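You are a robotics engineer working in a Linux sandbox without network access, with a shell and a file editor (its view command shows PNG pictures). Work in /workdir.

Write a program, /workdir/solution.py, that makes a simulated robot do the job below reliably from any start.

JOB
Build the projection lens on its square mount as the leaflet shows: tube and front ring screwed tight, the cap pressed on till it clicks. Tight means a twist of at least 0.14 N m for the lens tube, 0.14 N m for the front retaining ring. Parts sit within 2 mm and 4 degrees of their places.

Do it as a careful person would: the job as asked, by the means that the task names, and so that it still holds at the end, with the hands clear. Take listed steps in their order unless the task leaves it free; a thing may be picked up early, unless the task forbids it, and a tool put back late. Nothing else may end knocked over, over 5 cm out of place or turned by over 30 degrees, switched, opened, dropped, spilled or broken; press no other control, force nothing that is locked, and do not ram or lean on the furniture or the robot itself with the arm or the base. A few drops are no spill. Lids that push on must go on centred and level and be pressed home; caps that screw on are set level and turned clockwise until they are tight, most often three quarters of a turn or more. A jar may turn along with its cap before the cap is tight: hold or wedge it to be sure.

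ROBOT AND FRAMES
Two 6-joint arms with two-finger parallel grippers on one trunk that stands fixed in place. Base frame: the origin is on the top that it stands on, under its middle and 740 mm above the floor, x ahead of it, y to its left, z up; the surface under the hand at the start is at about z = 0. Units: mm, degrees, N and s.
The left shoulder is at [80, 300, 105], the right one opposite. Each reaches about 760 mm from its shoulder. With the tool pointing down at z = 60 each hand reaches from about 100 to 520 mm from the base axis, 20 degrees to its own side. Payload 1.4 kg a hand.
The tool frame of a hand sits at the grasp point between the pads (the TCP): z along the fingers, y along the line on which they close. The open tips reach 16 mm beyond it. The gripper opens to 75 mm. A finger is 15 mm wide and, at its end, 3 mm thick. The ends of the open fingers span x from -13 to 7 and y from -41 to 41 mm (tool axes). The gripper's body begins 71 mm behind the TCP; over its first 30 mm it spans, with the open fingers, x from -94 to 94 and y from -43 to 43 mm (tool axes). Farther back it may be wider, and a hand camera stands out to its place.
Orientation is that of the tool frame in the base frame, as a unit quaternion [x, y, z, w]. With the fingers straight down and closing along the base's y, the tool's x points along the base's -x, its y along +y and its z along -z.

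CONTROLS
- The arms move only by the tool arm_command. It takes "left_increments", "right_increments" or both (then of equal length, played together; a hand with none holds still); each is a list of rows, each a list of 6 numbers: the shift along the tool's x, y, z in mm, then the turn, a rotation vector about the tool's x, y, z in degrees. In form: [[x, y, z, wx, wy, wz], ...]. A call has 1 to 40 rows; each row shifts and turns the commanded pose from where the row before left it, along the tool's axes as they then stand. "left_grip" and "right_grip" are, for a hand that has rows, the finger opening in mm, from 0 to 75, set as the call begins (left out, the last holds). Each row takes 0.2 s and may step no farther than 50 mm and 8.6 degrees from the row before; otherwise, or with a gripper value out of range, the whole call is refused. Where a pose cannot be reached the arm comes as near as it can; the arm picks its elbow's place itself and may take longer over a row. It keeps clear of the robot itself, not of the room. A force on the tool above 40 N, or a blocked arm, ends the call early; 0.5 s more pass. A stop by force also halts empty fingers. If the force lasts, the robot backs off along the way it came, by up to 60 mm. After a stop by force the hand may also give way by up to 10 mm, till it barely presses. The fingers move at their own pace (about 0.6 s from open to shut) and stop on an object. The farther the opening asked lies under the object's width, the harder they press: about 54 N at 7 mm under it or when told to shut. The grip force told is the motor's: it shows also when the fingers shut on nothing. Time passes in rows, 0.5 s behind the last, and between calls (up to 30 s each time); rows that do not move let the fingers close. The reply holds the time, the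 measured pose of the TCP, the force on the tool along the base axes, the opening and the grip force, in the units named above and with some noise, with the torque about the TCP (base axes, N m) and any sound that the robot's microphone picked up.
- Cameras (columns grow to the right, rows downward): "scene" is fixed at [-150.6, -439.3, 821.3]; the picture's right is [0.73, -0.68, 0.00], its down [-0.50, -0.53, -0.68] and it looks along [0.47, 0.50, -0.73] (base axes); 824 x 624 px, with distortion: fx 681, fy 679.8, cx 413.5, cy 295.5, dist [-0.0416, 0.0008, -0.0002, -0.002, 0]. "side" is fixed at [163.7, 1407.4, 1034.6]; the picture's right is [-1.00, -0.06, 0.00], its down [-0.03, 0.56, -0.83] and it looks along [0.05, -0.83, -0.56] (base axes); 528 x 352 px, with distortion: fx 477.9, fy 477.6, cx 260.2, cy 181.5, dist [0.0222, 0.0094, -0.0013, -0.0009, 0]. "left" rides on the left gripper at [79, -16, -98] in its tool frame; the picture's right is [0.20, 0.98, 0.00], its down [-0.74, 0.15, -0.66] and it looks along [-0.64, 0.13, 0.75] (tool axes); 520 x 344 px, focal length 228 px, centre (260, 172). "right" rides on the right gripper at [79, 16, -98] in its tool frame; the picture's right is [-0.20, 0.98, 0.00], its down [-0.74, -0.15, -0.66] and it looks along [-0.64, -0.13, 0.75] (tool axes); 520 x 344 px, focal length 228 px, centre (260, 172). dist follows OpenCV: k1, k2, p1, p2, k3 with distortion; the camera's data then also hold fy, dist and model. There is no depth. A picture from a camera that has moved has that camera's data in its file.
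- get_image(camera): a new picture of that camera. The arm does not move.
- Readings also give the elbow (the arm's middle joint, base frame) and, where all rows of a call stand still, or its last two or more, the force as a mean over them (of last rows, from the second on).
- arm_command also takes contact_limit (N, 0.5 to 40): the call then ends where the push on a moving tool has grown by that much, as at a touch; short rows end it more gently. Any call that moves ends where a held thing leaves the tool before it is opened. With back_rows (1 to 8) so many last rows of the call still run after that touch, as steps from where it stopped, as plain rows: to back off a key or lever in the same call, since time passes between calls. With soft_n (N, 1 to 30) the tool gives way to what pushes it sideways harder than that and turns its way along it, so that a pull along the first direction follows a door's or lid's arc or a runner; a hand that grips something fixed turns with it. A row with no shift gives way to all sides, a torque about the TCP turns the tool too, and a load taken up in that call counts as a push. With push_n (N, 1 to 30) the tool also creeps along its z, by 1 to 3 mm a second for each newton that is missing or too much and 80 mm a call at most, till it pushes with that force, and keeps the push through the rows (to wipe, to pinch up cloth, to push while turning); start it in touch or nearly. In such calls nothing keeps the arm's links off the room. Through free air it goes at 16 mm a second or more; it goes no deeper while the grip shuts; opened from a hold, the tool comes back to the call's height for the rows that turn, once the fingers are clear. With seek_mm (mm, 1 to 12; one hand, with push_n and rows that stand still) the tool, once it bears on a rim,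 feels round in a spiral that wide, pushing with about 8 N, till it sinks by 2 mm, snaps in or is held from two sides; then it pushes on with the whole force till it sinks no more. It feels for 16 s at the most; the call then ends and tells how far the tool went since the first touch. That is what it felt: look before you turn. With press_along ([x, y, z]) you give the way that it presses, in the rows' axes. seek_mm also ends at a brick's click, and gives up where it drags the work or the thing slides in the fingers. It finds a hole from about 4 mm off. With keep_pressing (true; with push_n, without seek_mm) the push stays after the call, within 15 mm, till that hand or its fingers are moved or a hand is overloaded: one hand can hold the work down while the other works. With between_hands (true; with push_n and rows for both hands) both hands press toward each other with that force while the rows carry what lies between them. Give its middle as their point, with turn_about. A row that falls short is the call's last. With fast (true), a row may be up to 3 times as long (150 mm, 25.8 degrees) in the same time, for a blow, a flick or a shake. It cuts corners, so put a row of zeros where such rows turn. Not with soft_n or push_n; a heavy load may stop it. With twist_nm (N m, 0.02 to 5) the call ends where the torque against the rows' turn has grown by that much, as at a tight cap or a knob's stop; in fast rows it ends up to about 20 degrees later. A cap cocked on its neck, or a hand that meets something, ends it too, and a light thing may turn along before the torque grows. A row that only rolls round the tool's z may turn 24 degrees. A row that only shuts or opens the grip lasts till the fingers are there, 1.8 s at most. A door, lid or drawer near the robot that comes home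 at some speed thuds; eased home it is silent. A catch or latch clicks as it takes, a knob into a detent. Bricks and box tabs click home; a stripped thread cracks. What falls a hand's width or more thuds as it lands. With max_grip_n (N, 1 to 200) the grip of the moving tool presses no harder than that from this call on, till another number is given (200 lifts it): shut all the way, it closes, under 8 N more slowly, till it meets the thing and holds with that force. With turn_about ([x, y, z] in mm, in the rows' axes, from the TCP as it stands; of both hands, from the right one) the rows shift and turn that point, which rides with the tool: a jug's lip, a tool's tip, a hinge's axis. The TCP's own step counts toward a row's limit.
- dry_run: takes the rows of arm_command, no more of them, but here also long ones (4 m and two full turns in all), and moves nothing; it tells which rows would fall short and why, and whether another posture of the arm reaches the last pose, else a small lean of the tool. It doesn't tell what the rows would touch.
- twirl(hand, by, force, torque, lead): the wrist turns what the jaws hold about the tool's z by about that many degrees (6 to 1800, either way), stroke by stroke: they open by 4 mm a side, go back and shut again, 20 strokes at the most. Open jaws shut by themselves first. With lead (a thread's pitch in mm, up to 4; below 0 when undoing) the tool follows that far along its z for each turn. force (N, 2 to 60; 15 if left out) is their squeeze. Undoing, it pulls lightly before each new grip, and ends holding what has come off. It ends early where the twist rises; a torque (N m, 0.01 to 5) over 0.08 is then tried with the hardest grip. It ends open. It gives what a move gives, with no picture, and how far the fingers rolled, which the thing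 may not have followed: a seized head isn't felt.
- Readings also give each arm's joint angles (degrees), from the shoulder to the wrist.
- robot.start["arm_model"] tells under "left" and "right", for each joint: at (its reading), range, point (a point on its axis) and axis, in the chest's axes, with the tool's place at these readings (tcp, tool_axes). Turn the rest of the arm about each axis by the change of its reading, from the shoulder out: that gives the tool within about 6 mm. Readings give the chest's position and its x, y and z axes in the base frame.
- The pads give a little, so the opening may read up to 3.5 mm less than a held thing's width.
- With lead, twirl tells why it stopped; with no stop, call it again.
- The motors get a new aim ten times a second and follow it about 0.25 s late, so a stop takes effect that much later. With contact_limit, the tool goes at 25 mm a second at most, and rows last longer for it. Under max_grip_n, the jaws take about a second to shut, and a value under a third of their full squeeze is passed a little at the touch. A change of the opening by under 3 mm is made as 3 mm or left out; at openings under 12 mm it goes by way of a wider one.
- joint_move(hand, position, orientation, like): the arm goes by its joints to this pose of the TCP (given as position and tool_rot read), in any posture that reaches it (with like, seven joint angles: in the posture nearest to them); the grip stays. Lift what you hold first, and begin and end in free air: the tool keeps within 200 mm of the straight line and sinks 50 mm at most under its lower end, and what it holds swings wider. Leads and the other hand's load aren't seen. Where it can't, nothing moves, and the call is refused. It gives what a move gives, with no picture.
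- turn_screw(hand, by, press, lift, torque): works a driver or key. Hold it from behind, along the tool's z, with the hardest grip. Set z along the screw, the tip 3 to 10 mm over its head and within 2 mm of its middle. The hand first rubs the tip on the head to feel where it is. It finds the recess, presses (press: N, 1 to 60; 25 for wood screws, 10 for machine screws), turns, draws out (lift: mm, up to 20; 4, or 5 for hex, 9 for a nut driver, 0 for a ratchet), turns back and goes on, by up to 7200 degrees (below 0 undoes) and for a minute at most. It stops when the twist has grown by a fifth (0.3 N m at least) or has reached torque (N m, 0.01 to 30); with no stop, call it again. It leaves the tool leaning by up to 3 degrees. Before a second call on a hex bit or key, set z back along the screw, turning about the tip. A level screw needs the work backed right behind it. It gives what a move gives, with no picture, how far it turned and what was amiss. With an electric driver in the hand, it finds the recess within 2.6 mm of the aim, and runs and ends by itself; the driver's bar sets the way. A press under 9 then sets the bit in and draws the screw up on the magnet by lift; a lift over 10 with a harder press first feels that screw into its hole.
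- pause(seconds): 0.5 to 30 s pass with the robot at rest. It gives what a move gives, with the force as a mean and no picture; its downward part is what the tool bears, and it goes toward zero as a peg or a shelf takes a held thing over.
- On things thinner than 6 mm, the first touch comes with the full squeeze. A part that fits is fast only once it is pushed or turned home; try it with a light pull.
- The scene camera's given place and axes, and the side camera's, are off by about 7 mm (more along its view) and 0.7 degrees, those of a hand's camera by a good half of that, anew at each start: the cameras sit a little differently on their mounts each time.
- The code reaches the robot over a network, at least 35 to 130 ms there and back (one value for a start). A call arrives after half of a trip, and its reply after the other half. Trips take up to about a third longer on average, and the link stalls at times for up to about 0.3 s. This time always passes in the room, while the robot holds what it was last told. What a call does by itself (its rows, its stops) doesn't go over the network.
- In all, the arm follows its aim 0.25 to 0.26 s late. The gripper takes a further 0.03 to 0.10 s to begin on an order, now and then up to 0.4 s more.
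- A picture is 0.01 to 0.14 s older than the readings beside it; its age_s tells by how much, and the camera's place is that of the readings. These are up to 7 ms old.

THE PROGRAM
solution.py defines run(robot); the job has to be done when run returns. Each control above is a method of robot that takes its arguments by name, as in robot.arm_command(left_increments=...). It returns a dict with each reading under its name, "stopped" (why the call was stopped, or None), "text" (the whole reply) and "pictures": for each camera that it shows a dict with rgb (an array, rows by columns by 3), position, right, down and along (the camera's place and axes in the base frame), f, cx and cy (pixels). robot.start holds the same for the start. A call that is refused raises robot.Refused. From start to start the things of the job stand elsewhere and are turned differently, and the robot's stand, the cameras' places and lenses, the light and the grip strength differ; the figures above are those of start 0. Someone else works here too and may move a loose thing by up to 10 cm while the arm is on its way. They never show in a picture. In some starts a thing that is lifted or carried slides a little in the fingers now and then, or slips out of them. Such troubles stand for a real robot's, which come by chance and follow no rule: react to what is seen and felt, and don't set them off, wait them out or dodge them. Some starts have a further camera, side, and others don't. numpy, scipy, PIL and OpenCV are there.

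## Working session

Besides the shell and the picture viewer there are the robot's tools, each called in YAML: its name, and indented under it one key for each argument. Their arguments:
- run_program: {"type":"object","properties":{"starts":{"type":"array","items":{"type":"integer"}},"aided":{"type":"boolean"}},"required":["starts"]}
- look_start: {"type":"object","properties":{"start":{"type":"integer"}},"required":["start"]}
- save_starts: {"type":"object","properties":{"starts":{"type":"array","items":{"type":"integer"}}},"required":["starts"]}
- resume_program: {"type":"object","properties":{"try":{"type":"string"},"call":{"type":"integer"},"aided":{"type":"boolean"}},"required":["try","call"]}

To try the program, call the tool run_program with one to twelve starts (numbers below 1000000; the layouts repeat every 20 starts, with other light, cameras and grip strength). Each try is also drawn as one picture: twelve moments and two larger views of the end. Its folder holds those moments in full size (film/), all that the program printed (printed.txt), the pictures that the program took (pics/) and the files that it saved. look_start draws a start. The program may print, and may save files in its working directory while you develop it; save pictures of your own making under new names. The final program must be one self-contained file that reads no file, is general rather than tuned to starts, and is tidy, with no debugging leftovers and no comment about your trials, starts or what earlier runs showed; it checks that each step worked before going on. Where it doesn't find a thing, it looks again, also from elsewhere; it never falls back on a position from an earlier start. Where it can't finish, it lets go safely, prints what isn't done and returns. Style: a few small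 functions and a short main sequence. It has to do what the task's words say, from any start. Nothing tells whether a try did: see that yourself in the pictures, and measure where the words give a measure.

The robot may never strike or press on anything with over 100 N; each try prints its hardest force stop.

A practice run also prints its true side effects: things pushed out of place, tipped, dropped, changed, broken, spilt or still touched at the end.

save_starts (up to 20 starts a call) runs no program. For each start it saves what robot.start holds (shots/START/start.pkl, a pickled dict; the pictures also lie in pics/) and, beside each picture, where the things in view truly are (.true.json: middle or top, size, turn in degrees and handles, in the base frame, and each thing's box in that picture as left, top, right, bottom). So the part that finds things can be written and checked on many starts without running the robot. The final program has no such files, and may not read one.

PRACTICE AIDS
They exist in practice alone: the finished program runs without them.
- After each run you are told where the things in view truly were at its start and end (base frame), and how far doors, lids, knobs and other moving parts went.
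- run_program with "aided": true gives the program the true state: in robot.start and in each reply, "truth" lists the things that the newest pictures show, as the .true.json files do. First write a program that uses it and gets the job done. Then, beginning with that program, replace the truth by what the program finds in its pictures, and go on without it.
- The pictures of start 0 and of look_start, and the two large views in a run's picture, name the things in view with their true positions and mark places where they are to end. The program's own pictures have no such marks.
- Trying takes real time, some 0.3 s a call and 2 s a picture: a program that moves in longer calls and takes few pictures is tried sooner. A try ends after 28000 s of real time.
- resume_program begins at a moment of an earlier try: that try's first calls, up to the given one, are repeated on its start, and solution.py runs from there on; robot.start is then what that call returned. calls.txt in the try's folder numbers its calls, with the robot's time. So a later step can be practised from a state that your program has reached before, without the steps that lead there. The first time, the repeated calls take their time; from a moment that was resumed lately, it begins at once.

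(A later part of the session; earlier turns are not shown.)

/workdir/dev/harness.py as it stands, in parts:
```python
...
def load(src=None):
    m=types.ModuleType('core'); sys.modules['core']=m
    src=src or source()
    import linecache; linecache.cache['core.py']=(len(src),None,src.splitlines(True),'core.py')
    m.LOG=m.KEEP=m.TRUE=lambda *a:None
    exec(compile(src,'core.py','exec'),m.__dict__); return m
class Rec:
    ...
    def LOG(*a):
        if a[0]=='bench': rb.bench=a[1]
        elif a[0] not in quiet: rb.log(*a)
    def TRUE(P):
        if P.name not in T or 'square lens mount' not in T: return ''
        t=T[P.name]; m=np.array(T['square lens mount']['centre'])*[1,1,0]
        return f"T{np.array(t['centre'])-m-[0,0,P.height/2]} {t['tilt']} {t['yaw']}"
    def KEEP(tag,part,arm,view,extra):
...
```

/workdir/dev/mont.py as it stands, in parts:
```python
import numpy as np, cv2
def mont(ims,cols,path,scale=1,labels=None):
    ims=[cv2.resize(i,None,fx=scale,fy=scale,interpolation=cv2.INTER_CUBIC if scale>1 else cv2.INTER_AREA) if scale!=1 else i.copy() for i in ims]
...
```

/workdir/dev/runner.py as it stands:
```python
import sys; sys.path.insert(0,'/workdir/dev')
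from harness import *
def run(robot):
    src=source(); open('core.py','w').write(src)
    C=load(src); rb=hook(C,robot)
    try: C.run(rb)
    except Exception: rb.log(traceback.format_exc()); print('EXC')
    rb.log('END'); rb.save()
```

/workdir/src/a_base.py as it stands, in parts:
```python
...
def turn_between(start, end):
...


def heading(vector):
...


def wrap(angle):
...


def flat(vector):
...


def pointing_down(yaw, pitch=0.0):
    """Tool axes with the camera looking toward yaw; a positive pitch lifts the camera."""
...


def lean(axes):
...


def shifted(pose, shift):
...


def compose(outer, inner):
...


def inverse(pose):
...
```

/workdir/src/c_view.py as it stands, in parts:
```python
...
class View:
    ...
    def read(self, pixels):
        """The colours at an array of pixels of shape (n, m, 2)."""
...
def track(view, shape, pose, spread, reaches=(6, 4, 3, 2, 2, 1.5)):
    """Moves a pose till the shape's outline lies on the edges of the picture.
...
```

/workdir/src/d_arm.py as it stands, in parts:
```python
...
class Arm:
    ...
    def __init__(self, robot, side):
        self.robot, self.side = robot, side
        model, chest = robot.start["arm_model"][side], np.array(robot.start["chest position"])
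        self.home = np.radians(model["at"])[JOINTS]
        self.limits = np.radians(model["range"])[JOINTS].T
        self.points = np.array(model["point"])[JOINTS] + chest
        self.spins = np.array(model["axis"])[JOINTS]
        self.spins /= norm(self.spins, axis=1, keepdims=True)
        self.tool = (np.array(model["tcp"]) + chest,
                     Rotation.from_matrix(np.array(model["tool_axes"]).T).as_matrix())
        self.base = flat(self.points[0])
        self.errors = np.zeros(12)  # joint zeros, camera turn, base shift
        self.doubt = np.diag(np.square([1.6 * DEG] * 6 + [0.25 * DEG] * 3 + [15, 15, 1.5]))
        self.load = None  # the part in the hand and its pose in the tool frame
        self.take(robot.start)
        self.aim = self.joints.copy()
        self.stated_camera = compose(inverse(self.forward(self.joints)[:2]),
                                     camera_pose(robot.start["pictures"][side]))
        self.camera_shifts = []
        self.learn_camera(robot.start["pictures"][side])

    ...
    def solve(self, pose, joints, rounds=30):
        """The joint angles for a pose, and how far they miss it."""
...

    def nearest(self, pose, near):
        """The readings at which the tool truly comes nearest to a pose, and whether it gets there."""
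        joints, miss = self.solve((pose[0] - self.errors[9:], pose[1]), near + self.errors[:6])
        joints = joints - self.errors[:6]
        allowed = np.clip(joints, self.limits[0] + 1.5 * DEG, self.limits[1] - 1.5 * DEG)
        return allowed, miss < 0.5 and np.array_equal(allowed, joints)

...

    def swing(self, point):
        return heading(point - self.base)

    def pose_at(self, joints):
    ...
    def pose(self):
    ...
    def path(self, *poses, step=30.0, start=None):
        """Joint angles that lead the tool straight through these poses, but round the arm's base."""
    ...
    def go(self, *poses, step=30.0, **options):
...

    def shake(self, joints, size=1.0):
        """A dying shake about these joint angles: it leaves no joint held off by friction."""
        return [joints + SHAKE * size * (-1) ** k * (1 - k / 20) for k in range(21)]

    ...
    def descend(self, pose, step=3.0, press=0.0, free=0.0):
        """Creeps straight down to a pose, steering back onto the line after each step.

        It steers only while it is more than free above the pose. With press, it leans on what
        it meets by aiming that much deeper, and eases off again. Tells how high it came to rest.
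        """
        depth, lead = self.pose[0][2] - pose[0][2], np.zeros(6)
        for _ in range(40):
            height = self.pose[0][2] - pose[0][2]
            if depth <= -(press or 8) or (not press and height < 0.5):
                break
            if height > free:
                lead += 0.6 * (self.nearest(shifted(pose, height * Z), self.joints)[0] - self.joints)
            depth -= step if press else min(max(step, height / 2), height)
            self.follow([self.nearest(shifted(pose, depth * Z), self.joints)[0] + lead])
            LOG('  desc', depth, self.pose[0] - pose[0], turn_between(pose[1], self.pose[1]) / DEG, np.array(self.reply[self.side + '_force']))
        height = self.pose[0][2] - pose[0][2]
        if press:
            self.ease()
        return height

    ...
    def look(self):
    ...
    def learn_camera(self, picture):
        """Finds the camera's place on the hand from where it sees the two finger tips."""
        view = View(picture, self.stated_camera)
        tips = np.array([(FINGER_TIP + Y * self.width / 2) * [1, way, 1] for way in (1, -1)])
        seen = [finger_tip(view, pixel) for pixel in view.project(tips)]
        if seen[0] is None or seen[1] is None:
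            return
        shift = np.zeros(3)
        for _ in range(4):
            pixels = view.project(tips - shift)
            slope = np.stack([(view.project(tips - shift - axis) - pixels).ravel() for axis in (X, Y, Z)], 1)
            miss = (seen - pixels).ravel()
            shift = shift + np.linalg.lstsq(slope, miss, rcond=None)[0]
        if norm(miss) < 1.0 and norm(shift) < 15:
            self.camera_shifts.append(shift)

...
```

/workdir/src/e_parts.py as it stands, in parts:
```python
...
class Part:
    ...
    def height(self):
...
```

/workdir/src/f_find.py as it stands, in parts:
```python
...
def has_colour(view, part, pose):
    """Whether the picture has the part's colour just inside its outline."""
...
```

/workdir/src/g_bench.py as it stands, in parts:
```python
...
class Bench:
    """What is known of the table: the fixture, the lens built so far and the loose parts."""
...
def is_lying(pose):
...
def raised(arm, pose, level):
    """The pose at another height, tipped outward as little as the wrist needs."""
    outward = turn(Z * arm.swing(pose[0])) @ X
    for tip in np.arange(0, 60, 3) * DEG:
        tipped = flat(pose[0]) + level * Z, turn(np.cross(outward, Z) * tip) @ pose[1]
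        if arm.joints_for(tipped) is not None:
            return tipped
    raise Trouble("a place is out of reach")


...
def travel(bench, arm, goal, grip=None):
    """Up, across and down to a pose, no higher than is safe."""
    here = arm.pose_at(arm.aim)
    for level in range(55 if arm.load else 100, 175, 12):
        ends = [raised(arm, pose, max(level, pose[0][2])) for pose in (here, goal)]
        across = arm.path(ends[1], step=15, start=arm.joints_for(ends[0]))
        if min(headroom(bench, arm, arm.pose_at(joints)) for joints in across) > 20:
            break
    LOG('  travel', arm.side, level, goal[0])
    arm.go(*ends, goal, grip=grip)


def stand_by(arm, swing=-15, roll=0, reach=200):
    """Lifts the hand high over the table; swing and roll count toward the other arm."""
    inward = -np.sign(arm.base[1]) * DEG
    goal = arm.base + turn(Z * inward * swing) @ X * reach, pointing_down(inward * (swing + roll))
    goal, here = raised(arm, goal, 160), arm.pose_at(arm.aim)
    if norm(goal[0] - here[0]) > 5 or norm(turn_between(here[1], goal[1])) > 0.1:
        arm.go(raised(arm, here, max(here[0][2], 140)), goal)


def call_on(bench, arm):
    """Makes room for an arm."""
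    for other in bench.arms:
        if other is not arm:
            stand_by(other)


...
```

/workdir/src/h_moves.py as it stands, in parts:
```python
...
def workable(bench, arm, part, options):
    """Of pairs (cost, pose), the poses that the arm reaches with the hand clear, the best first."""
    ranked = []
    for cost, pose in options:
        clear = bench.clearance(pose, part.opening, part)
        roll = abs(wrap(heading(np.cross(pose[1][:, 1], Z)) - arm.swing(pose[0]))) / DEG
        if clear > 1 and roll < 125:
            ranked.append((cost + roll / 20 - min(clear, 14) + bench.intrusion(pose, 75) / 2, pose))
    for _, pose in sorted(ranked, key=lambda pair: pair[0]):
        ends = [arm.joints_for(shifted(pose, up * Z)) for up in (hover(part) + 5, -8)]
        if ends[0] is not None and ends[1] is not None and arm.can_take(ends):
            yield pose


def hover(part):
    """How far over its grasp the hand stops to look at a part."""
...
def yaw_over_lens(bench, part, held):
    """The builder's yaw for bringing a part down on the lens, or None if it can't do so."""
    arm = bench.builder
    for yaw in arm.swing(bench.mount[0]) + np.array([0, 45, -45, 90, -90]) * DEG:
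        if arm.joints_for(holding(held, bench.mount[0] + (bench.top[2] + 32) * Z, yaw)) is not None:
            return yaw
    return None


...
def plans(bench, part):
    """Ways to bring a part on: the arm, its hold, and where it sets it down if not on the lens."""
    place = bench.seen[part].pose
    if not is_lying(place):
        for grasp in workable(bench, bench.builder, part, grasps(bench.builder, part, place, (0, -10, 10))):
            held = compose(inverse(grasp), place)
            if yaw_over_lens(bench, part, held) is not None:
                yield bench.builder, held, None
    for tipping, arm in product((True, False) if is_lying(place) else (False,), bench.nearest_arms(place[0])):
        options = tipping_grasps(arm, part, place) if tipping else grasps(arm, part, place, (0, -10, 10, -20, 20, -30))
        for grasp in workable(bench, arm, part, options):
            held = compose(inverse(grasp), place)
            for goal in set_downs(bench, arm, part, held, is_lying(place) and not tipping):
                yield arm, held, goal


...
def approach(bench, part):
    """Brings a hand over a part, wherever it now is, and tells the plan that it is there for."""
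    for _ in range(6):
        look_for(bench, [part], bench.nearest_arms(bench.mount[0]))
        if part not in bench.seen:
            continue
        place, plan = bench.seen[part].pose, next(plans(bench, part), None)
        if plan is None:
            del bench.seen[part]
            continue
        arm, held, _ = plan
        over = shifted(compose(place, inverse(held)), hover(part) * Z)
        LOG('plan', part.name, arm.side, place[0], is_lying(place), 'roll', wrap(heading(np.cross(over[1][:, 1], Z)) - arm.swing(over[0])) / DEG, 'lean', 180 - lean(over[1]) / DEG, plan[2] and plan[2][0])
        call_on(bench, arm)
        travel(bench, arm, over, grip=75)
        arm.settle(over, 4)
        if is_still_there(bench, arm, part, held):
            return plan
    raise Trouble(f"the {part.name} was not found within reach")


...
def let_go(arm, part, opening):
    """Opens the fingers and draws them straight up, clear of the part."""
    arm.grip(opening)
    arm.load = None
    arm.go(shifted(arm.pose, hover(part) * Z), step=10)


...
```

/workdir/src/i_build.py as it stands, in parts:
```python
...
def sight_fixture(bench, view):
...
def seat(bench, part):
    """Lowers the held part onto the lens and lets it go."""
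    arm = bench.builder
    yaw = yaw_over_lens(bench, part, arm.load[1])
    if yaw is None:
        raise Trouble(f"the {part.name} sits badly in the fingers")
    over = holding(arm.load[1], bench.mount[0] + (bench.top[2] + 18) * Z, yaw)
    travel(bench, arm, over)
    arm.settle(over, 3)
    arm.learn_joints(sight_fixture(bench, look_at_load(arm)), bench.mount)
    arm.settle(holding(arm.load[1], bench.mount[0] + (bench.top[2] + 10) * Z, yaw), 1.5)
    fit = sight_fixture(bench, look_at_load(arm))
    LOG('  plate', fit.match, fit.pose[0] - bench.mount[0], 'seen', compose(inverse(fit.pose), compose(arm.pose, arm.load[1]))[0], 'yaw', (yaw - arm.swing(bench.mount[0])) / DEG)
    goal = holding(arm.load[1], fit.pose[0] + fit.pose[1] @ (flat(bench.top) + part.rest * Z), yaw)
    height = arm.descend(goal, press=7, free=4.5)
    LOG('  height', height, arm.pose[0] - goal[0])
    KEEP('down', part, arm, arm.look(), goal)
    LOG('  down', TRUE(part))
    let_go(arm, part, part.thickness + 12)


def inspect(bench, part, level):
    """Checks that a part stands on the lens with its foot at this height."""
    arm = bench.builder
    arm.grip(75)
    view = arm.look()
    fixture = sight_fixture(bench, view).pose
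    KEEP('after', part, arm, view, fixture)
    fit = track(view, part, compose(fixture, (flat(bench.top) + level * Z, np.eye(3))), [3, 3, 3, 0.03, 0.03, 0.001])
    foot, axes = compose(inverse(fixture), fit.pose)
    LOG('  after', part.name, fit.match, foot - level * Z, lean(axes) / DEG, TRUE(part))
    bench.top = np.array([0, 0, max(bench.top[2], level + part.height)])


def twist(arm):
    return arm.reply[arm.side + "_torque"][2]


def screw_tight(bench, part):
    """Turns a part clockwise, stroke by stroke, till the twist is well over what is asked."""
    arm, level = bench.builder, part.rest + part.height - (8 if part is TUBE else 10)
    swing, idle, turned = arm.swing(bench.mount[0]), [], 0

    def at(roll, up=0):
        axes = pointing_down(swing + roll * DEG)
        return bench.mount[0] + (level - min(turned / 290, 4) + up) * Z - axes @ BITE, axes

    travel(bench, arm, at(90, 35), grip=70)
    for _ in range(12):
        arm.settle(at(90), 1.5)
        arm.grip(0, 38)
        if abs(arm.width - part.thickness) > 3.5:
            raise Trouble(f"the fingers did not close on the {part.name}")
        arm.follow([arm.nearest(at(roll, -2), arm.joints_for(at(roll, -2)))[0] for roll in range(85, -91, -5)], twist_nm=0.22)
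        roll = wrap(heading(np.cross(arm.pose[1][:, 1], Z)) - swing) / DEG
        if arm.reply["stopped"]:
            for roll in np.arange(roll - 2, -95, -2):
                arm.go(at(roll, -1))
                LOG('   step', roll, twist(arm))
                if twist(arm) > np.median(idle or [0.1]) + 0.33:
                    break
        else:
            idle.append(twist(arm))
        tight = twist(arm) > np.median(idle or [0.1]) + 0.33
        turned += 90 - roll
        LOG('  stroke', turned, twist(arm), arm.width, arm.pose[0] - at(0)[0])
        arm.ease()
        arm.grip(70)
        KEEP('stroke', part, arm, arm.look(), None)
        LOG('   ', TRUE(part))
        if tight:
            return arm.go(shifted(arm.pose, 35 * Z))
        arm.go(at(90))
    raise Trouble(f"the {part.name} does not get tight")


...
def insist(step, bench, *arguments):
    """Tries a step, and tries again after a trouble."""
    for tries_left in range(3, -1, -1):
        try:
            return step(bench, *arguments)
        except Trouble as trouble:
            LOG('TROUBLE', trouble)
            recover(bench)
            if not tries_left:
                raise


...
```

```bash
cd /workdir; cat > dev/ed.py <<'E'
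class Ed:
    def __init__(s,p): s.p='/workdir/src/'+p; s.s=open(s.p).read()
    def __enter__(s): return s
    def __exit__(s,e,*a):
        if e is None: open(s.p,'w').write(s.s)
    def rep(s,a,b):
        assert s.s.count(a)==1,(s.s.count(a),a); s.s=s.s.replace(a,b)
    def between(s,a,b,new):
        i=s.s.index(a); j=s.s.index(b,i) if b else len(s.s); s.s=s.s[:i]+new+s.s[j:]
E
python3 - <<'E'
import sys; sys.path.insert(0,'/workdir/dev')
from ed import Ed
with Ed('d_arm.py') as e:
    e.between("    def nearest(","    def swing(",'''    def nearest(self, pose, near, margin=1.5):
        """The readings at which the tool truly comes nearest to a pose, and whether it gets there."""
        joints, miss = self.solve((pose[0] - self.errors[9:], pose[1]), near + self.errors[:6])
        joints = joints - self.errors[:6]
        allowed = np.clip(joints, self.limits[0] + margin * DEG, self.limits[1] - margin * DEG)
        return allowed, miss < 0.5 and np.array_equal(allowed, joints)

    def joints_for(self, pose, margin=1.5):
        """The readings at which the tool truly has this pose, or None if it can't get there."""
        near = self.home.copy()
        near[0], near[5] = self.swing(pose[0]) * self.spins[0, 2], self.roll(pose) * self.spins[5, 2]
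        joints, reached = self.nearest(pose, near, margin)
        return joints if reached else None

    def roll(self, pose):
        return wrap(heading(np.cross(pose[1][:, 1], Z)) - self.swing(pose[0]))

''')
    e.rep('''            self.aim = self.joints.copy()
            if norm((self''','''            self.start_afresh()
            if norm((self''')
    e.rep('''    def shake(''','''    def start_afresh(self):
        """Counts the next moves from where the tool has come to hang in free air."""
        self.aim = self.joints.copy()

    def shake(''')
    e.rep("if depth <= -(press or 8) or (not press and height < 0.5):","if depth <= -(press or 8) or height - depth > 12 or (not press and height < 0.5):")
with Ed('g_bench.py') as e:
    e.rep("if arm.joints_for(tipped) is not None:","if arm.joints_for(tipped, 5) is not None:")
    e.rep('''    here = arm.pose_at(arm.aim)
    for level''','''    arm.start_afresh()
    here = arm.pose
    for level''')
    e.between("    goal, here = raised(arm, goal, 160)","def call_on",'''    goal, here = raised(arm, goal, 160), arm.pose
    if norm(goal[0] - here[0]) > 20 or norm(turn_between(here[1], goal[1])) > 0.2:
        arm.start_afresh()
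        arm.go(raised(arm, here, max(here[0][2], 140)), goal)


''')
with Ed('h_moves.py') as e:
    e.rep("roll = abs(wrap(heading(np.cross(pose[1][:, 1], Z)) - arm.swing(pose[0]))) / DEG","roll = abs(arm.roll(pose)) / DEG")
    e.rep("arm.joints_for(shifted(pose, up * Z)) for up in (hover(part) + 5, -8)]","arm.joints_for(shifted(pose, up * Z), 4) for up in (hover(part), -8)]")
    e.rep("(bench.top[2] + 32) * Z, yaw)) is not None","(bench.top[2] + 18) * Z, yaw), 4) is not None")
    e.rep('''    if not is_lying(place):
        for grasp''','''    if not is_lying(place):
        call_on(bench, bench.builder)
        for grasp''')
    e.rep('''        options = tipping''','''        call_on(bench, arm)
        options = tipping''')
    e.rep('''        call_on(bench, arm)
        travel(bench, arm, over, grip=75)''','''        travel(bench, arm, over, grip=75)''')
    e.rep("    arm.go(shifted(arm.pose, hover(part) * Z), step=10)","    arm.go(raised(arm, arm.pose, arm.pose[0][2] + hover(part)), step=10)")
    e.rep("    for _ in range(6):\n        look_for","    for _ in range(4):\n        look_for")
with Ed('i_build.py') as e:
    e.rep("(flat(bench.top) + part.rest * Z)","(0.6 * flat(bench.top) + part.rest * Z)")
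    e.between("def inspect(","def twist",'''def inspect(bench, part, level):
    """Checks that a part stands on the lens with its foot at this height."""
    arm = bench.builder
    bench.top[2] = max(bench.top[2], level + part.height)
    facing = bench.mount[0], pointing_down(arm.swing(bench.mount[0]))
    travel(bench, arm, raised(arm, facing, bench.top[2] + 42), grip=75)
    view = arm.look()
    fixture = sight_fixture(bench, view).pose
    KEEP('after', part, arm, view, fixture)
    guess = compose(fixture, (flat(bench.top) + level * Z, np.eye(3)))
    fit = track(view, part, guess, [3, 3, 3, 0.03, 0.03, 0.001])
    foot, axes = compose(inverse(fixture), fit.pose)
    LOG('  after', part.name, fit.match, foot - level * Z, lean(axes) / DEG, has_colour(view, part, fit.pose), TRUE(part))
    fit = track(view, part, guess, [3, 3, 0.3, 0.003, 0.003, 0.001])
    foot, axes = compose(inverse(fixture), fit.pose)
    LOG('  after2', fit.match, foot - level * Z)
    bench.top[:2] = np.clip(foot[:2], -2, 2) if PARTS.index(part) < 5 else 0


''')
    e.rep("roll = wrap(heading(np.cross(arm.pose[1][:, 1], Z)) - swing) / DEG","roll = arm.roll(arm.pose) / DEG")
    e.rep("return arm.go(shifted(arm.pose, 35 * Z))","return arm.go(raised(arm, arm.pose, arm.pose[0][2] + 35))")
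    e.rep("travel(bench, arm, at(90, 35), grip=70)","travel(bench, arm, at(90, 25), grip=70)")
    e.rep("range(3, -1, -1)","range(1, -1, -1)")
E
sed -i 's/rb=hook(C,robot)/rb=hook(C,robot,())/' dev/runner.py; cp dev/runner.py solution.py; python3 dev/plan20.py 2>&1 | tail -5
```

```text
    ~~~~~~~~~~~^^^^^^^^^^^^^^^^^^^^^^^^^^^^^^^^^^^^^^^^^
  File "core.py", line 347, in follow
    self.take(self.robot.arm_command(**{self.side + "_increments": self.rows(piece)}, **options))
              ^^^^^^^^^^^^^^^^^^^^^^
AttributeError: type object 'R' has no attribute 'arm_command'
```

```bash
cd /workdir; sed -i 's/^C.Arm.can_take=.*/C.Arm.can_take=lambda s,p:True; C.call_on=lambda *a:0/' dev/plan20.py; python3 dev/plan20.py 2>&1 | cut -c1-260
```

```text
0 blu:l30/-10 | spa:r-15/0>(205,-30)6/0 l0/0 | gol:l0/0 | ape:l30/0 | red:l-105/0 | len:r-86/47>(205,-30)-100/47 l0/-0@90 | rib:l-7/0@-45 | fro:l15/-10 | ora:l0/0@90 0.7s
1 blu:l0/0 | spa:r75/0>(130,45)-3/0 l15/0 | gol:l0/0 | ape:l-45/0 | red:l0/0 | len:r48/47>(205,45)91/47 l0/0@90 | rib:l26/0@45 | fro:l-45/0@45 | ora:l15/0@90 0.8s
2 blu:r-15/0 | spa:r15/0 | gol:l0/0>(180,20)-5/0 r0/0 | ape:r30/0 | red:r45/0 | len:r9/47>(255,-505)-92/47 r0/-0 | rib:r-12/0 | fro:r0/0 | ora:r30/0 0.6s
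3 blu:r0/0 | spa:r0/0 | gol:r75/0 | ape:r0/0 | red:l15/-30>(180,20)8/-30 r0/-0 | len:r-49/47>(305,-530)-95/47 r0/0 | rib:r3/0 | fro:r0/0 | ora:r15/0 0.6s
4 blu:l15/0>(180,45)-9/0 r0/0 | spa:r-105/0 | gol:r0/0 | ape:r90/0 | red:r0/0 | len:r-57/17>(354,-485)-105/17 r78/47>(330,-480)-105/47 r0/0 | rib:r74/0 | fro:r0/0 | ora:r0/0 0.8s
5 blu:r0/-10 | spa:r0/0 | gol:r75/0 | ape:r0/0 | red:l0/0>(180,45)-5/0 r0/0 | len:r12/30>(364,-482)87/30 r85/41>(355,-480)12/-53 r0/0 | rib:l-58/0>(230,20)7/0 r4/0 | fro:r0/0 | ora:r105/10@90 1.7s
6 blu:r0/0 | spa:r-105/0 | gol:r0/0 | ape:r-30/-10 | red:r0/0 | len:r-64/0>(314,-457)86/0 r85/41>(305,-455)-8/-53 r0/0 | rib:l-74/0>(255,-5)1/0 r4/0 | fro:r-105/0 | ora:r105/10@90 1.1s
7 blu:r15/0 | spa:r-105/0 | gol:r30/0 | ape:r0/0 | red:l0/0>(180,45)4/0 r0/0 | len:r70/47>(380,-405)-100/47 r0/0 | rib:l-43/0>(230,20)-8/0 r4/0 | fro:r105/0 | ora:r45/0 1.3s
8 blu:l0/0 | spa:l-15/-10 | gol:l15/0 | ape:l0/0 | red:r-30/-30>(205,-30)-7/-30 l0/0 | len:r-72/47>(155,-55)-87/47 l0/0@90 | rib:l4/0@-45 | fro:l-105/10@90 | ora:l0/0@90 0.8s
9 blu:l0/0 | spa:r60/0>(155,-55)-7/0 l0/0 | gol:l-60/0 | ape:r-30/-30>(205,20)-1/-30 l0/-0 | red:l0/0 | len:r38/0>(325,-249)-85/0 r-83/41>(155,-55)-9/-53 l0/0@90 | rib:l4/0@-45 | fro:l0/0@45 | ora:l-105/0@90 1.1s
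10 blu:l0/0 | spa:r0/0>(155,-30)-5/0 l0/0 | gol:l105/0 | ape:l30/-10 | red:l-105/0 | len:r79/0>(350,-361)86/0 r85/41>(130,-55)6/-53 l-0/-0@90 | rib:l7/0@-45 | fro:l0/0@45 | ora:l15/0@90 0.8s
11 blu:l30/0 | spa:l0/-10 | gol:l0/0 | ape:l-105/0 | red:l0/0 | len:r0/0>(205,-30)6/0 l0/0@90 | rib:l42/0@45 | fro:l0/-10 | ora:l0/0@90 0.6s
12 blu:l0/0 | spa:l-105/10 | gol:l0/0 | ape:l-90/0 | red:l-30/0 | len:r-15/-30>(155,-55)-4/-30 l0/0 | rib:l-4/0 | fro:l0/0 | ora:l45/0 0.7s
13 blu:r-105/0 | spa:r75/0 | gol:l0/-30>(180,45)-3/-30 r0/-0 | ape:r30/-10 | red:r-105/10@90 | len:r-43/0>(310,-299)-94/0 r-92/41>(330,-305)1/-53 r0/0@90 | rib:l-74/0>(155,45)6/0 r4/0@-45 | fro:r0/0 | ora:r15/0@45 2.1s
14 blu:l0/0 | spa:r-30/-30>(205,-30)-3/-30 l0/-0 | gol:l-30/0 | ape:l0/0 | red:l-75/0 | len:r82/41>(205,-30)-2/-53 l0/-0@90 | rib:l-7/0@-45 | fro:r0/0>(155,-55)3/0 l0/0@45 | ora:l-75/0@90 1.0s
15 blu:l0/0 | spa:r60/0>(205,20)-6/0 l0/0 | gol:r45/0>(205,20)-8/0 l0/0 | ape:l-30/-10 | red:l0/0 | len:r15/47>(205,20)93/47 l0/-0@90 | rib:l6/0@-45 | fro:l0/0@45 | ora:l0/0@90 1.3s
16 blu:r0/0 | spa:r0/0 | gol:l0/0>(130,45)10/0 r0/0 | ape:r-90/0 | red:r-60/0 | len:r92/41>(280,-405)6/-53 r0/-0 | rib:l-6/0>(180,70)-3/0 r3/0 | fro:r0/0 | ora:r60/0 1.5s
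17 blu:r105/10@45 | spa:r90/0 | gol:r0/0 | ape:r0/0 | red:r0/0 | len:r0/0@90 | rib:l4/0>(180,45)-9/0 r4/0@-45 | fro:r-105/0 | ora:l-75/0>(205,20)15/0 r0/0@45 1.6s
18 blu:r-105/10@45 | spa:r30/0 | gol:r15/0 | ape:r30/0 | red:r-45/-10 | len:r75/47>(330,-280)94/47 r0/0@90 | rib:l42/0>(155,45)-17/0 r4/0@-45 | fro:r0/0 | ora:l0/0>(155,45)-13/0 r0/0@45 1.6s
19 blu:r0/0 | spa:r0/0 | gol:r15/10 | ape:r-30/-10 | red:r0/0 | len:r0/0 | rib:r-12/0 | fro:r15/0 | ora:r75/0 0.1s
```

run_program:
  starts: [0,2,5,13]
  aided: true

```text
start 0: the program ran to its end; ended at 176 s after 89 calls; force stops 0; side effects: none; picture: runs/024_start0/film.png
truly, at the start (base frame, mm): blue lens cell middle [406.0, 75.0, 8.0], turned -148.0 degrees; spacer ring middle [382.0, -163.0, 8.0], turned -123.0 degrees; gold lens cell middle [208.0, 210.0, 9.0], turned -142.0 degrees; aperture stop middle [314.0, -61.0, 7.0], turned 142.0 degrees; red lens cell middle [251.0, 42.0, 7.0], turned -166.0 degrees; ribbed grip ring middle [210.0, 370.0, 13.0], turned 163.0 degrees; lens tube middle [393.0, -332.0, 23.0], turned 89.0 degrees; front retaining ring middle [380.0, -57.0, 10.0], turned -85.0 degrees; orange dust cap middle [392.0, 311.0, 6.0], turned 161.0 degrees; square lens mount middle [330.0, 40.0, 16.0], turned -90.0 degrees; dust blower middle [665.0, -310.0, 66.0], turned -90.0 degrees; sealed lens paper pack middle [660.0, 430.0, 23.0], turned -85.0 degrees; lens leaflet middle [627.0, 60.0, 133.0], turned -97.0 degrees
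truly, at the end (base frame, mm): 
EXC

start 2: the program ran to its end; ended at 592 s after 345 calls; force stops 0; side effects: none; picture: runs/024_start2/film.png
truly, at the start (base frame, mm): blue lens cell middle [102.0, -111.0, 8.0], turned 7.0 degrees; spacer ring middle [220.0, -258.0, 8.0], turned -105.0 degrees; gold lens cell middle [198.0, 216.0, 9.0], turned 113.0 degrees; aperture stop middle [173.0, -90.0, 7.0], turned -122.0 degrees; red lens cell middle [302.0, -76.0, 7.0], turned -121.0 degrees; ribbed grip ring middle [162.0, 120.0, 13.0], turned -69.0 degrees; lens tube middle [221.0, -494.0, 23.0], turned 138.0 degrees; front retaining ring middle [173.0, -345.0, 10.0], turned -117.0 degrees; orange dust cap middle [297.0, 23.0, 6.0], turned -108.0 degrees; sealed lens paper pack middle [560.0, 230.0, 23.0], turned -85.0 degrees; lens leaflet middle [496.0, -87.0, 133.0], turned -86.0 degrees; square lens mount middle [230.0, -160.0, 16.0], turned -90.0 degrees; dust blower middle [565.0, -510.0, 66.0], turned -90.0 degrees; rework bin middle [560.0, 620.0, 38.0], turned -90.0 degrees
truly, at the end (base frame, mm): blue lens cell middle [230.0, -160.0, 27.0], turned -11.0 degrees; spacer ring middle [230.0, -160.0, 38.0], turned -109.0 degrees; gold lens cell middle [230.0, -161.0, 50.0], turned 26.0 degrees; aperture stop middle [230.0, -161.0, 61.0], turned -173.0 degrees; red lens cell middle [233.0, -161.0, 74.0], turned -160.0 degrees; ribbed grip ring middle [162.0, 120.0, 13.0], turned -69.0 degrees; lens tube middle [215.0, -500.0, 23.0], turned -142.0 degrees; front retaining ring middle [173.0, -345.0, 10.0], turned -117.0 degrees; orange dust cap middle [297.0, 23.0, 6.0], turned -108.0 degrees; square lens mount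 middle [230.0, -160.0, 16.0], turned -90.0 degrees; dust blower middle [565.0, -510.0, 66.0], turned -90.0 degrees; sealed lens paper pack middle [560.0, 230.0, 23.0], turned -85.0 degrees; lens leaflet middle [496.0, -87.0, 133.0], turned -86.0 degrees; rework bin middle [560.0, 620.0, 38.0], turned -90.0 degrees
EXC

start 5: the program ran to its end; ended at 1115 s after 589 calls; force stops 0; side effects: none; picture: runs/024_start5/film.png
truly, at the start (base frame, mm): blue lens cell middle [366.0, 69.0, 8.0], turned 19.0 degrees; spacer ring middle [272.0, -229.0, 8.0], turned -87.0 degrees; gold lens cell middle [403.0, -185.0, 9.0], turned -107.0 degrees; aperture stop middle [197.0, -152.0, 7.0], turned -132.0 degrees; red lens cell middle [267.0, 182.0, 7.0], turned 135.0 degrees; ribbed grip ring middle [418.0, 197.0, 13.0], turned 25.0 degrees; lens tube middle [461.0, -450.0, 23.0], turned -9.0 degrees; front retaining ring middle [255.0, -337.0, 10.0], turned -112.0 degrees; orange dust cap middle [434.0, 12.0, 6.0], turned 0.0 degrees; square lens mount middle [330.0, -110.0, 16.0], turned -90.0 degrees; sealed lens paper pack middle [660.0, 280.0, 23.0], turned -85.0 degrees; lens leaflet middle [603.0, -51.0, 133.0], turned -96.0 degrees; dust blower middle [665.0, -460.0, 66.0], turned -90.0 degrees
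truly, at the end (base frame, mm): blue lens cell middle [330.0, -110.0, 27.0], turned 3.0 degrees; spacer ring middle [330.0, -110.0, 38.0], turned -70.0 degrees; red lens cell middle [330.0, -110.0, 71.0], turned 63.0 degrees; ribbed grip ring middle [331.0, -110.0, 42.0], turned -6.0 degrees; lens tube middle [330.0, -110.0, 47.0], turned -72.0 degrees; front retaining ring middle [330.0, -110.0, 82.0], turned -69.0 degrees; orange dust cap middle [330.0, -110.0, 91.0], turned -19.0 degrees; square lens mount middle [330.0, -110.0, 16.0], turned -91.0 degrees; sealed lens paper pack middle [660.0, 280.0, 23.0], turned -85.0 degrees; dust blower middle [665.0, -460.0, 66.0], turned -90.0 degrees

start 13: the program ran to its end; ended at 1164 s after 624 calls; force stops 0; side effects: none; picture: runs/024_start13/film.png
truly, at the start (base frame, mm): blue lens cell middle [362.0, -130.0, 8.0], turned -122.0 degrees; spacer ring middle [407.0, -196.0, 8.0], turned 150.0 degrees; gold lens cell middle [529.0, 236.0, 9.0], turned -102.0 degrees; aperture stop middle [398.0, 7.0, 7.0], turned 2.0 degrees; red lens cell middle [196.0, 189.0, 7.0], turned -100.0 degrees; ribbed grip ring middle [430.0, 213.0, 13.0], turned -95.0 degrees; lens tube middle [265.0, -332.0, 23.0], turned -51.0 degrees; front retaining ring middle [272.0, -221.0, 10.0], turned -16.0 degrees; orange dust cap middle [277.0, 29.0, 6.0], turned -127.0 degrees; square lens mount middle [330.0, -60.0, 16.0], turned -90.0 degrees; sealed lens paper pack middle [660.0, 330.0, 23.0], turned -85.0 degrees; lens leaflet middle [621.0, -89.0, 133.0], turned -82.0 degrees; dust blower middle [665.0, -410.0, 66.0], turned -90.0 degrees
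truly, at the end (base frame, mm): blue lens cell middle [329.0, -60.0, 27.0], turned 0.0 degrees; spacer ring middle [329.0, -60.0, 38.0], turned 95.0 degrees; gold lens cell middle [330.0, -60.0, 50.0], turned 162.0 degrees; aperture stop middle [330.0, -60.0, 61.0], turned -31.0 degrees; red lens cell middle [330.0, -59.0, 71.0], turned -149.0 degrees; ribbed grip ring middle [330.0, -61.0, 42.0], turned -126.0 degrees; lens tube middle [330.0, -60.0, 47.0], turned -36.0 degrees; front retaining ring middle [330.0, -60.0, 82.0], turned 5.0 degrees; orange dust cap middle [330.0, -60.0, 91.0], turned -112.0 degrees; square lens mount middle [330.0, -60.0, 16.0], turned -91.0 degrees; sealed lens paper pack middle [660.0, 330.0, 23.0], turned -85.0 degrees; dust blower middle [665.0, -410.0, 66.0], turned -90.0 degrees
```

```bash
cd /workdir; grep -v -e '   step' -e desc runs/024_start0/log.txt | cut -c1-200 | tail -n +9 | head -40; echo; grep -v -e '   step' -e desc -e travel runs/024_start2/log.txt | cut -c1-170 | tail -n +9
```

```text
[49 p22 87s] plan blue lens cell left [430.09  78.68  -3.65] False roll 30.14 lean 10.0 None
[49 p22 87s]   travel left 100 [428.01  78.73  51.17]
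[53 p23 101s]   look 0.9 [-23.6   74.79   2.05] [ 0.02 -0.02 -0.03] T[ 59.  109.    0.5] 0 -148.0
[54 p23 101s] plan blue lens cell left [406.49 153.47  -1.6 ] False roll -45.0 lean 0.0 None
[54 p23 101s]   travel left 100 [406.5  153.48  53.4 ]
[57 p24 111s]   look 0.98 [ 0.  -2.4 -1. ] [0.03 0.02 0.07] T[ 59.  109.    0.5] 0 -148.0
[63 p24 123s]   grip 32.9 [-0.02  0.45 -1.41]
[64 p24 124s]   travel left 67 [346.15  44.01  63.09]
[65 p24 126s] STOPPED stopped in row 7 (left hand): the held thing left the tool; the commanded pose is now the measured one
[65 p24 126s] TEXT ['stopped in row 7 (left hand): the held thing left the tool; the commanded pose is now the measured one']
[65 p24 126s] TROUBLE stopped in row 7 (left hand): the held thing left the tool; the commanded pose is now the measured one
[75 p27 145s] plan blue lens cell left [386.64 115.66  -3.76] False roll -75.0 lean 0.0 None
[75 p27 145s]   travel left 100 [386.65 115.66  51.24]
[78 p28 153s]   look 0.98 [-0.13  0.37  1.52] [0.   0.   0.03] T[39.  74.   0.5] 0 -135.0
[84 p28 165s]   grip 33.2 [-0.42 -0.04 -2.6 ]
[85 p28 166s]   travel left 67 [346.58  43.65  61.9 ]
[86 p28 169s] STOPPED stopped in row 6 (left hand): the held thing left the tool; the commanded pose is now the measured one
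[86 p28 169s] TEXT ['stopped in row 6 (left hand): the held thing left the tool; the commanded pose is now the measured one']
[86 p28 169s] TROUBLE stopped in row 6 (left hand): the held thing left the tool; the commanded pose is now the measured one
[89 p28 176s] Traceback (most recent call last):
  File "solution.py", line 6, in run
    try: C.run(rb)
         ~~~~~^^^^
  File "core.py", line 1138, in run
    insist(add, bench, part)
    ~~~~~~^^^^^^^^^^^^^^^^^^
  File "core.py", line 1122, in insist
    return step(bench, *arguments)
  File "core.py", line 1113, in add
    seat(bench, part)
    ~~~~^^^^^^^^^^^^^
  File "core.py", line 1002, in seat
    travel(bench, arm, over)
    ~~~~~~^^^^^^^^^^^^^^^^^^
  File "core.py", line 731, in travel
    arm.go(*ends, goal, grip=grip)
    ~~~~~~^^^^^^^^^^^^^^^^^^^^^^^^
  File "core.py", line 374, in go
    self.follow(self.path(*poses, step=step), **options)
    ~~~~~~~~~~~^^^^^^^^^^^^^^^^^^^^^^^^^^^^^^^^^^^^^^^^^

[33 p15 49s] plan blue lens cell right [ 75.61 -86.41  -3.27] False roll -59.52 lean 10.0 None
[36 p16 59s]   look 0.81 [ 17.65 -41.41   6.75] [ 0.05  0.05 -0.  ] T[-128.    49.     0.5] 0 7.0
[37 p16 59s] plan blue lens cell right [  93.26 -127.81    3.48] False roll -15.0 lean 0.0 None
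[40 p17 69s]   look 0.91 [ 2.71  6.43 -5.71] [-0.03  0.03  0.03] T[-128.    49.     0.5] 0 7.0
[46 p17 81s]   grip 32.9 [-0.83  1.7   6.6 ]
[50 p18 89s]   held 32.9 0.22 [ 1.43 -0.26 30.09] [ 1.16 -1.43 -5.29] [-0.09  0.7  -0.01] T[ 2.  -2.  45.5] 4 -15.0
[52 p19 94s]   held 32.9 0.56 [ 2.59 -1.69 24.8 ] [ 1.08 -0.76 -0.59] [-0.06  0.99  0.  ] T[ 2.  -1.  27.5] 4 -15.0
[52 p19 94s]   plate 0.85 [2.9  2.   0.93] seen [-2.61 -2.44 32.98] yaw 0.0
[59 p19 99s]   height 8.9 [0.62 1.24 9.36]
[60 p20 99s]   down T[ 5.   2.  22.5] 5 -15.0
[64 p21 103s]   after blue lens cell 0.78 [3.56 1.75 3.34] 0.25 True T[ 3.   2.  21.5] 17 -18.0
[64 p21 103s]   after2 0.52 [5.21 2.29 0.14]
[65 p21 103s] plan spacer ring right [ 195.39 -260.03    3.36] False roll 30.0 lean 0.0 None
[68 p22 111s]   look 0.86 [10.9   3.56 -6.19] [-0.05  0.02  0.01] T[-10. -98.   0.] 0 -105.0
[75 p22 123s]   grip 33.4 [0.08 0.95 2.96]
[80 p23 137s]   held 33.1 0.3 [ 0.95 -0.16 27.46] [-1.54 -0.51 -1.32] [-0.08  0.01 -0.  ] T[ 3. -2. 50.] 4 -109.0
[82 p24 142s]   held 33.1 0.33 [-0.59 -0.67 26.14] [ 0.68 -0.11 -0.54] [-0.03  0.   -0.  ] T[ 1. -2. 41.] 4 -109.0
[82 p24 142s]   plate 0.83 [2.18 0.72 0.31] seen [-2.67 -1.2  44.4 ] yaw 0.0
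[90 p24 149s]   height 7.48 [-1.44  0.06  8.1 ]
[91 p25 149s]   down T[ 4.  0. 34.] 2 -110.0
[95 p26 152s]   after spacer ring 0.62 [ 0.16 -0.2   2.74] 1.04 True T[ 0.  0. 32.] 12 -108.0
[95 p26 152s]   after2 0.57 [1.58 0.67 0.01]
[102 p26 155s] plan gold lens cell left [174.75 226.46  -2.37] False roll 30.0 lean 0.0 [179.99  19.99  25.5 ]
[105 p27 164s]   look 0.95 [  8.35 -12.43  -1.1 ] [ 0.06  0.02 -0.02] T[-32.  376.    0.5] 0 113.0
[111 p27 176s]   grip 33.3 [-0.98 -0.24 -1.15]
[123 p27 193s]   put -2.06 [180.45  19.07   1.15]
[125 p27 197s] plan gold lens cell right [180.45  19.07   1.15] False roll -0.0 lean 0.0 None
[129 p28 212s]   look 0.92 [ 1.31 -2.28 12.52] [ 0.15  0.09 60.12] T[-34.  181.    0.5] 0 53.0
[130 p28 212s] plan gold lens cell right [181.76  16.79  13.68] False roll 0.0 lean 0.0 None
[133 p29 220s]   look 0.89 [-0.44 -0.89  0.93] [-0.01 -0.    0.01] T[-34.  181.    0.5] 0 53.0
[140 p29 232s]   grip 32.8 [-1.36  1.59  3.  ]
[145 p30 246s]   held 32.8 0.18 [ 1.24 -0.24 28.49] [ 1.51 -1.05 -3.84] [-0.07 -0.67 -0.01] T[ 1.  -3.  62.5] 0 26.0
[148 p31 256s]   held 32.8 0.35 [ 2.75 -1.29 24.65] [ 1.15 -0.82 -1.12] [-0.08  0.81  0.01] T[ 3.  -1.  50.5] 0 26.0
[148 p31 256s]   plate 0.8 [1.05 0.58 0.75] seen [-1.64 -1.84 56.5 ] yaw 0.0
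[154 p31 260s]   height 12.92 [-0.76 -1.07 13.27]
[155 p32 260s]   down T[ 5.   0.  49.5] 4 25.0
[159 p33 264s]   after gold lens cell 0.82 [ 3.35 -0.63  4.1 ] 1.03 True T[ 4.  -1.  44.5] 13 24.0
[159 p33 264s]   after2 0.54 [ 4.82 -0.11  0.03]
[160 p33 264s] plan aperture stop right [148.28 -77.19   0.08] False roll 0.0 lean 0.0 None
[163 p34 271s]   look 0.91 [ 12.42 -20.4    4.64] [ 0.01  0.01 -0.  ] T[-57.   70.    0.5] 0 -122.0
[164 p34 271s] plan aperture stop right [160.7  -97.59   4.72] False roll 30.0 lean 0.0 None
[167 p35 279s]   look 0.94 [-2.44  1.25 -1.15] [-0.02  0.02  0.03] T[-57.   70.    0.5] 0 -122.0
[173 p35 291s]   grip 33.1 [-1.29  0.66  6.44]
[177 p36 301s]   held 33.0 0.15 [ 0.92 -0.22 27.94] [ 1.24 -0.67 -2.1 ] [-0.05 -0.72 -0.  ] T[ 4.   0.  79.5] 2 -175.0
[180 p37 311s]   held 33.0 0.35 [ 2.16 -0.9  25.84] [ 1.54 -0.75 -2.57] [-0.04 -0.54  0.  ] T[ 3.   0.  65.5] 1 -176.0
[180 p37 311s]   plate 0.81 [ 0.37 -0.35  0.79] seen [-1.96 -1.56 71.42] yaw 0.0
[188 p37 317s]   height 10.0 [-4.26 -0.74 10.71]
[189 p38 317s]   down T[ 2.  -1.  59.5] 2 -175.0
[193 p39 321s]   after aperture stop 0.86 [ 0.49 -1.21  5.97] 1.41 True T[ 1.   0.  57.5] 10 -176.0
[193 p39 321s]   after2 0.66 [4.28 0.72 0.06]
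[194 p39 321s] plan red lens cell right [289.41 -82.65   1.7 ] False roll 45.0 lean 0.0 None
[197 p40 328s]   look 0.89 [-6.18 10.88  7.42] [-0. -0.  0.] T[72. 84.  0.] 0 -121.0
[203 p40 340s]   grip 30.2 [-2.17  1.68  7.74]
[203 p40 340s] TROUBLE the fingers did not close on the red lens cell
[211 p42 356s] plan red lens cell right [278.44 -80.34   0.7 ] False roll 30.0 lean 0.0 None
[215 p43 370s]   gone T[-24. 101.   0.] 0 -138.0
[218 p44 374s] plan red lens cell right [181.   -70.09   2.05] False roll 0.0 lean 0.0 None
[222 p45 388s]   look 0.94 [12.04  5.03  3.78] [-0.    0.02  0.01] T[-24. 101.   0.] 0 -138.0
[228 p45 400s]   grip 32.2 [-0.61  1.51  7.74]
[233 p46 414s]   held 32.2 0.2 [ 1.44 -0.28 30.22] [ 1.85 -1.44 -5.63] [-0.07 -0.71 -0.  ] T[ 3. -2. 87.] 0 -162.0
[235 p47 418s]   held 32.2 0.48 [ 3.3  -1.72 24.59] [ 0.46 -1.28 -0.16] [-0.12  3.28  0.  ] T[ 4.  2. 73.] 0 -162.0
[235 p47 418s]   plate 0.82 [ 0.13 -0.36  0.51] seen [ 1.03  0.37 78.26] yaw 0.0
[243 p47 425s]   height 7.58 [0.56 0.07 8.04]
[244 p48 425s]   down T[ 4.  1. 68.] 3 -162.0
[248 p49 429s]   after red lens cell 0.73 [ 3.6  -0.4   3.94] 0.87 True T[ 3. -1. 67.] 15 -160.0
[248 p49 429s]   after2 0.63 [6.18 0.67 0.07]
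[258 p49 431s] plan lens tube right [ 217.43 -522.81   26.04] True roll 13.65 lean 0.0 [ 206.74 -533.01   35.46]
[261 p50 439s]   look 0.77 [28.34 21.16  2.78] [0.02 0.02 0.13] T[  -9.  -334.    -8.5] 94 138.0
[263 p50 439s] plan lens tube right [ 245.77 -501.65   28.82] True roll 5.75 lean 47.0 [ 248.3  -510.62   36.22]
[266 p51 448s]   gone T[  -9.  -334.    -8.5] 94 138.0
[281 p57 471s] plan lens tube right [ 216.8  -524.05   26.13] True roll 14.16 lean 47.0 [ 196.78 -532.99   36.22]
[284 p58 483s]   look 0.71 [41.14 16.45 -2.9 ] [-0.01 -0.01  0.69] T[  -9.  -334.    -8.5] 94 138.0
[286 p58 483s] plan lens tube right [ 257.93 -507.6    23.23] True roll 4.95 lean 47.0 [ 248.3  -510.62   36.22]
[289 p59 490s]   gone T[  -9.  -334.    -8.5] 94 138.0
[289 p59 490s] TROUBLE the lens tube was not found within reach
[308 p65 517s] plan lens tube right [ 217.13 -523.35   26.35] True roll 12.25 lean 49.49 [ 198.03 -535.29   36.22]
[312 p66 533s]   gone T[  -9.  -334.    -8.5] 94 138.0
[327 p72 557s] plan lens tube right [ 216.7  -523.13   26.67] True roll 13.87 lean 47.0 [ 196.78 -532.99   36.22]
[330 p73 568s]   look 0.69 [41.22 14.63 -3.71] [-0.02 -0.03  0.84] T[  -9.  -334.    -8.5] 94 138.0
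[332 p73 568s] plan lens tube right [ 257.92 -508.5    22.96] True roll 5.08 lean 47.0 [ 248.3  -510.63   36.21]
[335 p74 575s]   look 0.56 [-3.95 -0.54 -0.06] [-0.02 -0.02  0.25] T[  -9.  -334.    -8.5] 94 138.0
[342 p74 586s]   grip 47.8 [-0.74  0.08 -1.49]
[342 p74 586s] TROUBLE the fingers did not close on the lens tube
[345 p74 592s] Traceback (most recent call last):
  File "solution.py", line 6, in run
    try: C.run(rb)
         ~~~~~^^^^
  File "core.py", line 1138, in run
    insist(add, bench, part)
    ~~~~~~^^^^^^^^^^^^^^^^^^
  File "core.py", line 1122, in insist
    return step(bench, *arguments)
  File "core.py", line 1112, in add
    fetch(bench, part)
    ~~~~~^^^^^^^^^^^^^
  File "core.py", line 979, in fetch
    pick(bench, arm, part, held)
    ~~~~^^^^^^^^^^^^^^^^^^^^^^^^
  File "core.py", line 941, in pick
    raise Trouble(f"the fingers did not close on the {part.name}")
core.Trouble: the fingers did not close on the lens tube

[345 p74 592s] END
```

```bash
cd /workdir; head -9 runs/024_start2/log.txt | cut -c1-150; cat > /tmp/d.py <<'E'
import sys; sys.path.insert(0,'/workdir/dev')
from offl import *
import json
for s in (0,2,5,13):
    P=pickle.load(open(f'runs/024_start{s}/data.pkl','rb'))
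    class R: start=P['start']
    B=Bench(R)
    for A in B.arms:
        D=[d for d in P['data'] if d['side']==A.side]
        n0=len(A.camera_shifts); 
        for d in D:
            if d['width']>45: A.width=d['width']; A.learn_camera(d['pic'])
        print(s,A.side,n0,len(A.camera_shifts),np.array(A.camera_shifts)[:4].round(1).tolist(),[ (d['camera'][0]-A.stated_camera[0]).round(1).tolist() for d in D[:1]+D[-1:]])
E
python3 /tmp/d.py; python3 - <<'E'
import sys; sys.path.insert(0,'/workdir/dev')
import glob,cv2
from mont import mont
fs=sorted(glob.glob('/workdir/runs/024_start2/pics/*_right.png'))[:9]
mont([cv2.imread(f)[...,::-1] for f in fs],3,'/tmp/m.png',1,[f[-13:] for f in fs])
E
```

```text
[5 p2 10s] cal left 1.0 [17.97 -1.35  6.21]
[7 p3 11s] cal left 0.92 [ 3.36  0.67 -0.23]
[9 p4 13s] cal left 1.0 [-0.19 -0.3   0.22]
[11 p5 14s] cal left 0.91 [0.97 0.64 0.86]
[14 p6 21s] cal right 0.99 [ 23.62  -7.31 -13.61]
[16 p7 23s] cal right 0.99 [-3.5   5.16  0.73]
[18 p8 27s] cal right 0.99 [ 0.14 -8.84  1.26]
[20 p9 29s] cal right 0.93 [-0.2   2.1   1.11]
[33 p15 49s] plan blue lens cell right [ 75.61 -86.41  -3.27] False roll -59.52 lean 10.0 None
0 left 1 2 [[5.5, 1.0, 0.7], [5.5, 0.9, 0.7]] [[5.4, 1.0, 0.6], [5.4, 1.0, 0.6]]
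0 right 1 1 [[-0.1, 1.0, 2.6]] []
2 left 1 2 [[4.7, 0.1, 0.4], [4.8, 0.0, 0.4]] [[4.6, 0.1, 0.3], [4.6, 0.1, 0.3]]
2 right 0 0 [] [[-0.6, -0.6, -0.5], [-0.6, -0.5, -0.5]]
5 left 1 2 [[1.0, 1.1, 1.9], [1.1, 1.2, 1.8]] [[1.1, 1.1, 1.9], [1.1, 1.1, 1.9]]
5 right 0 7 [[-0.3, 0.4, -0.8], [-0.1, 0.4, -1.0], [-0.1, 0.5, -1.0], [-0.2, 0.5, -0.5]] [[-0.1, 0.1, -0.8], [0.1, 0.3, -0.7]]
13 left 0 2 [[2.6, -1.1, -4.7], [2.7, -1.1, -4.7]] [[2.4, -1.1, -4.9], [2.4, -1.1, -4.9]]
13 right 1 28 [[-0.7, -0.6, -1.5], [-0.6, -0.6, -1.6], [-0.5, -0.6, -1.5], [-0.6, -0.6, -1.5]] [[-0.6, -0.6, -1.4], [-0.2, -0.6, -1.2]]
```

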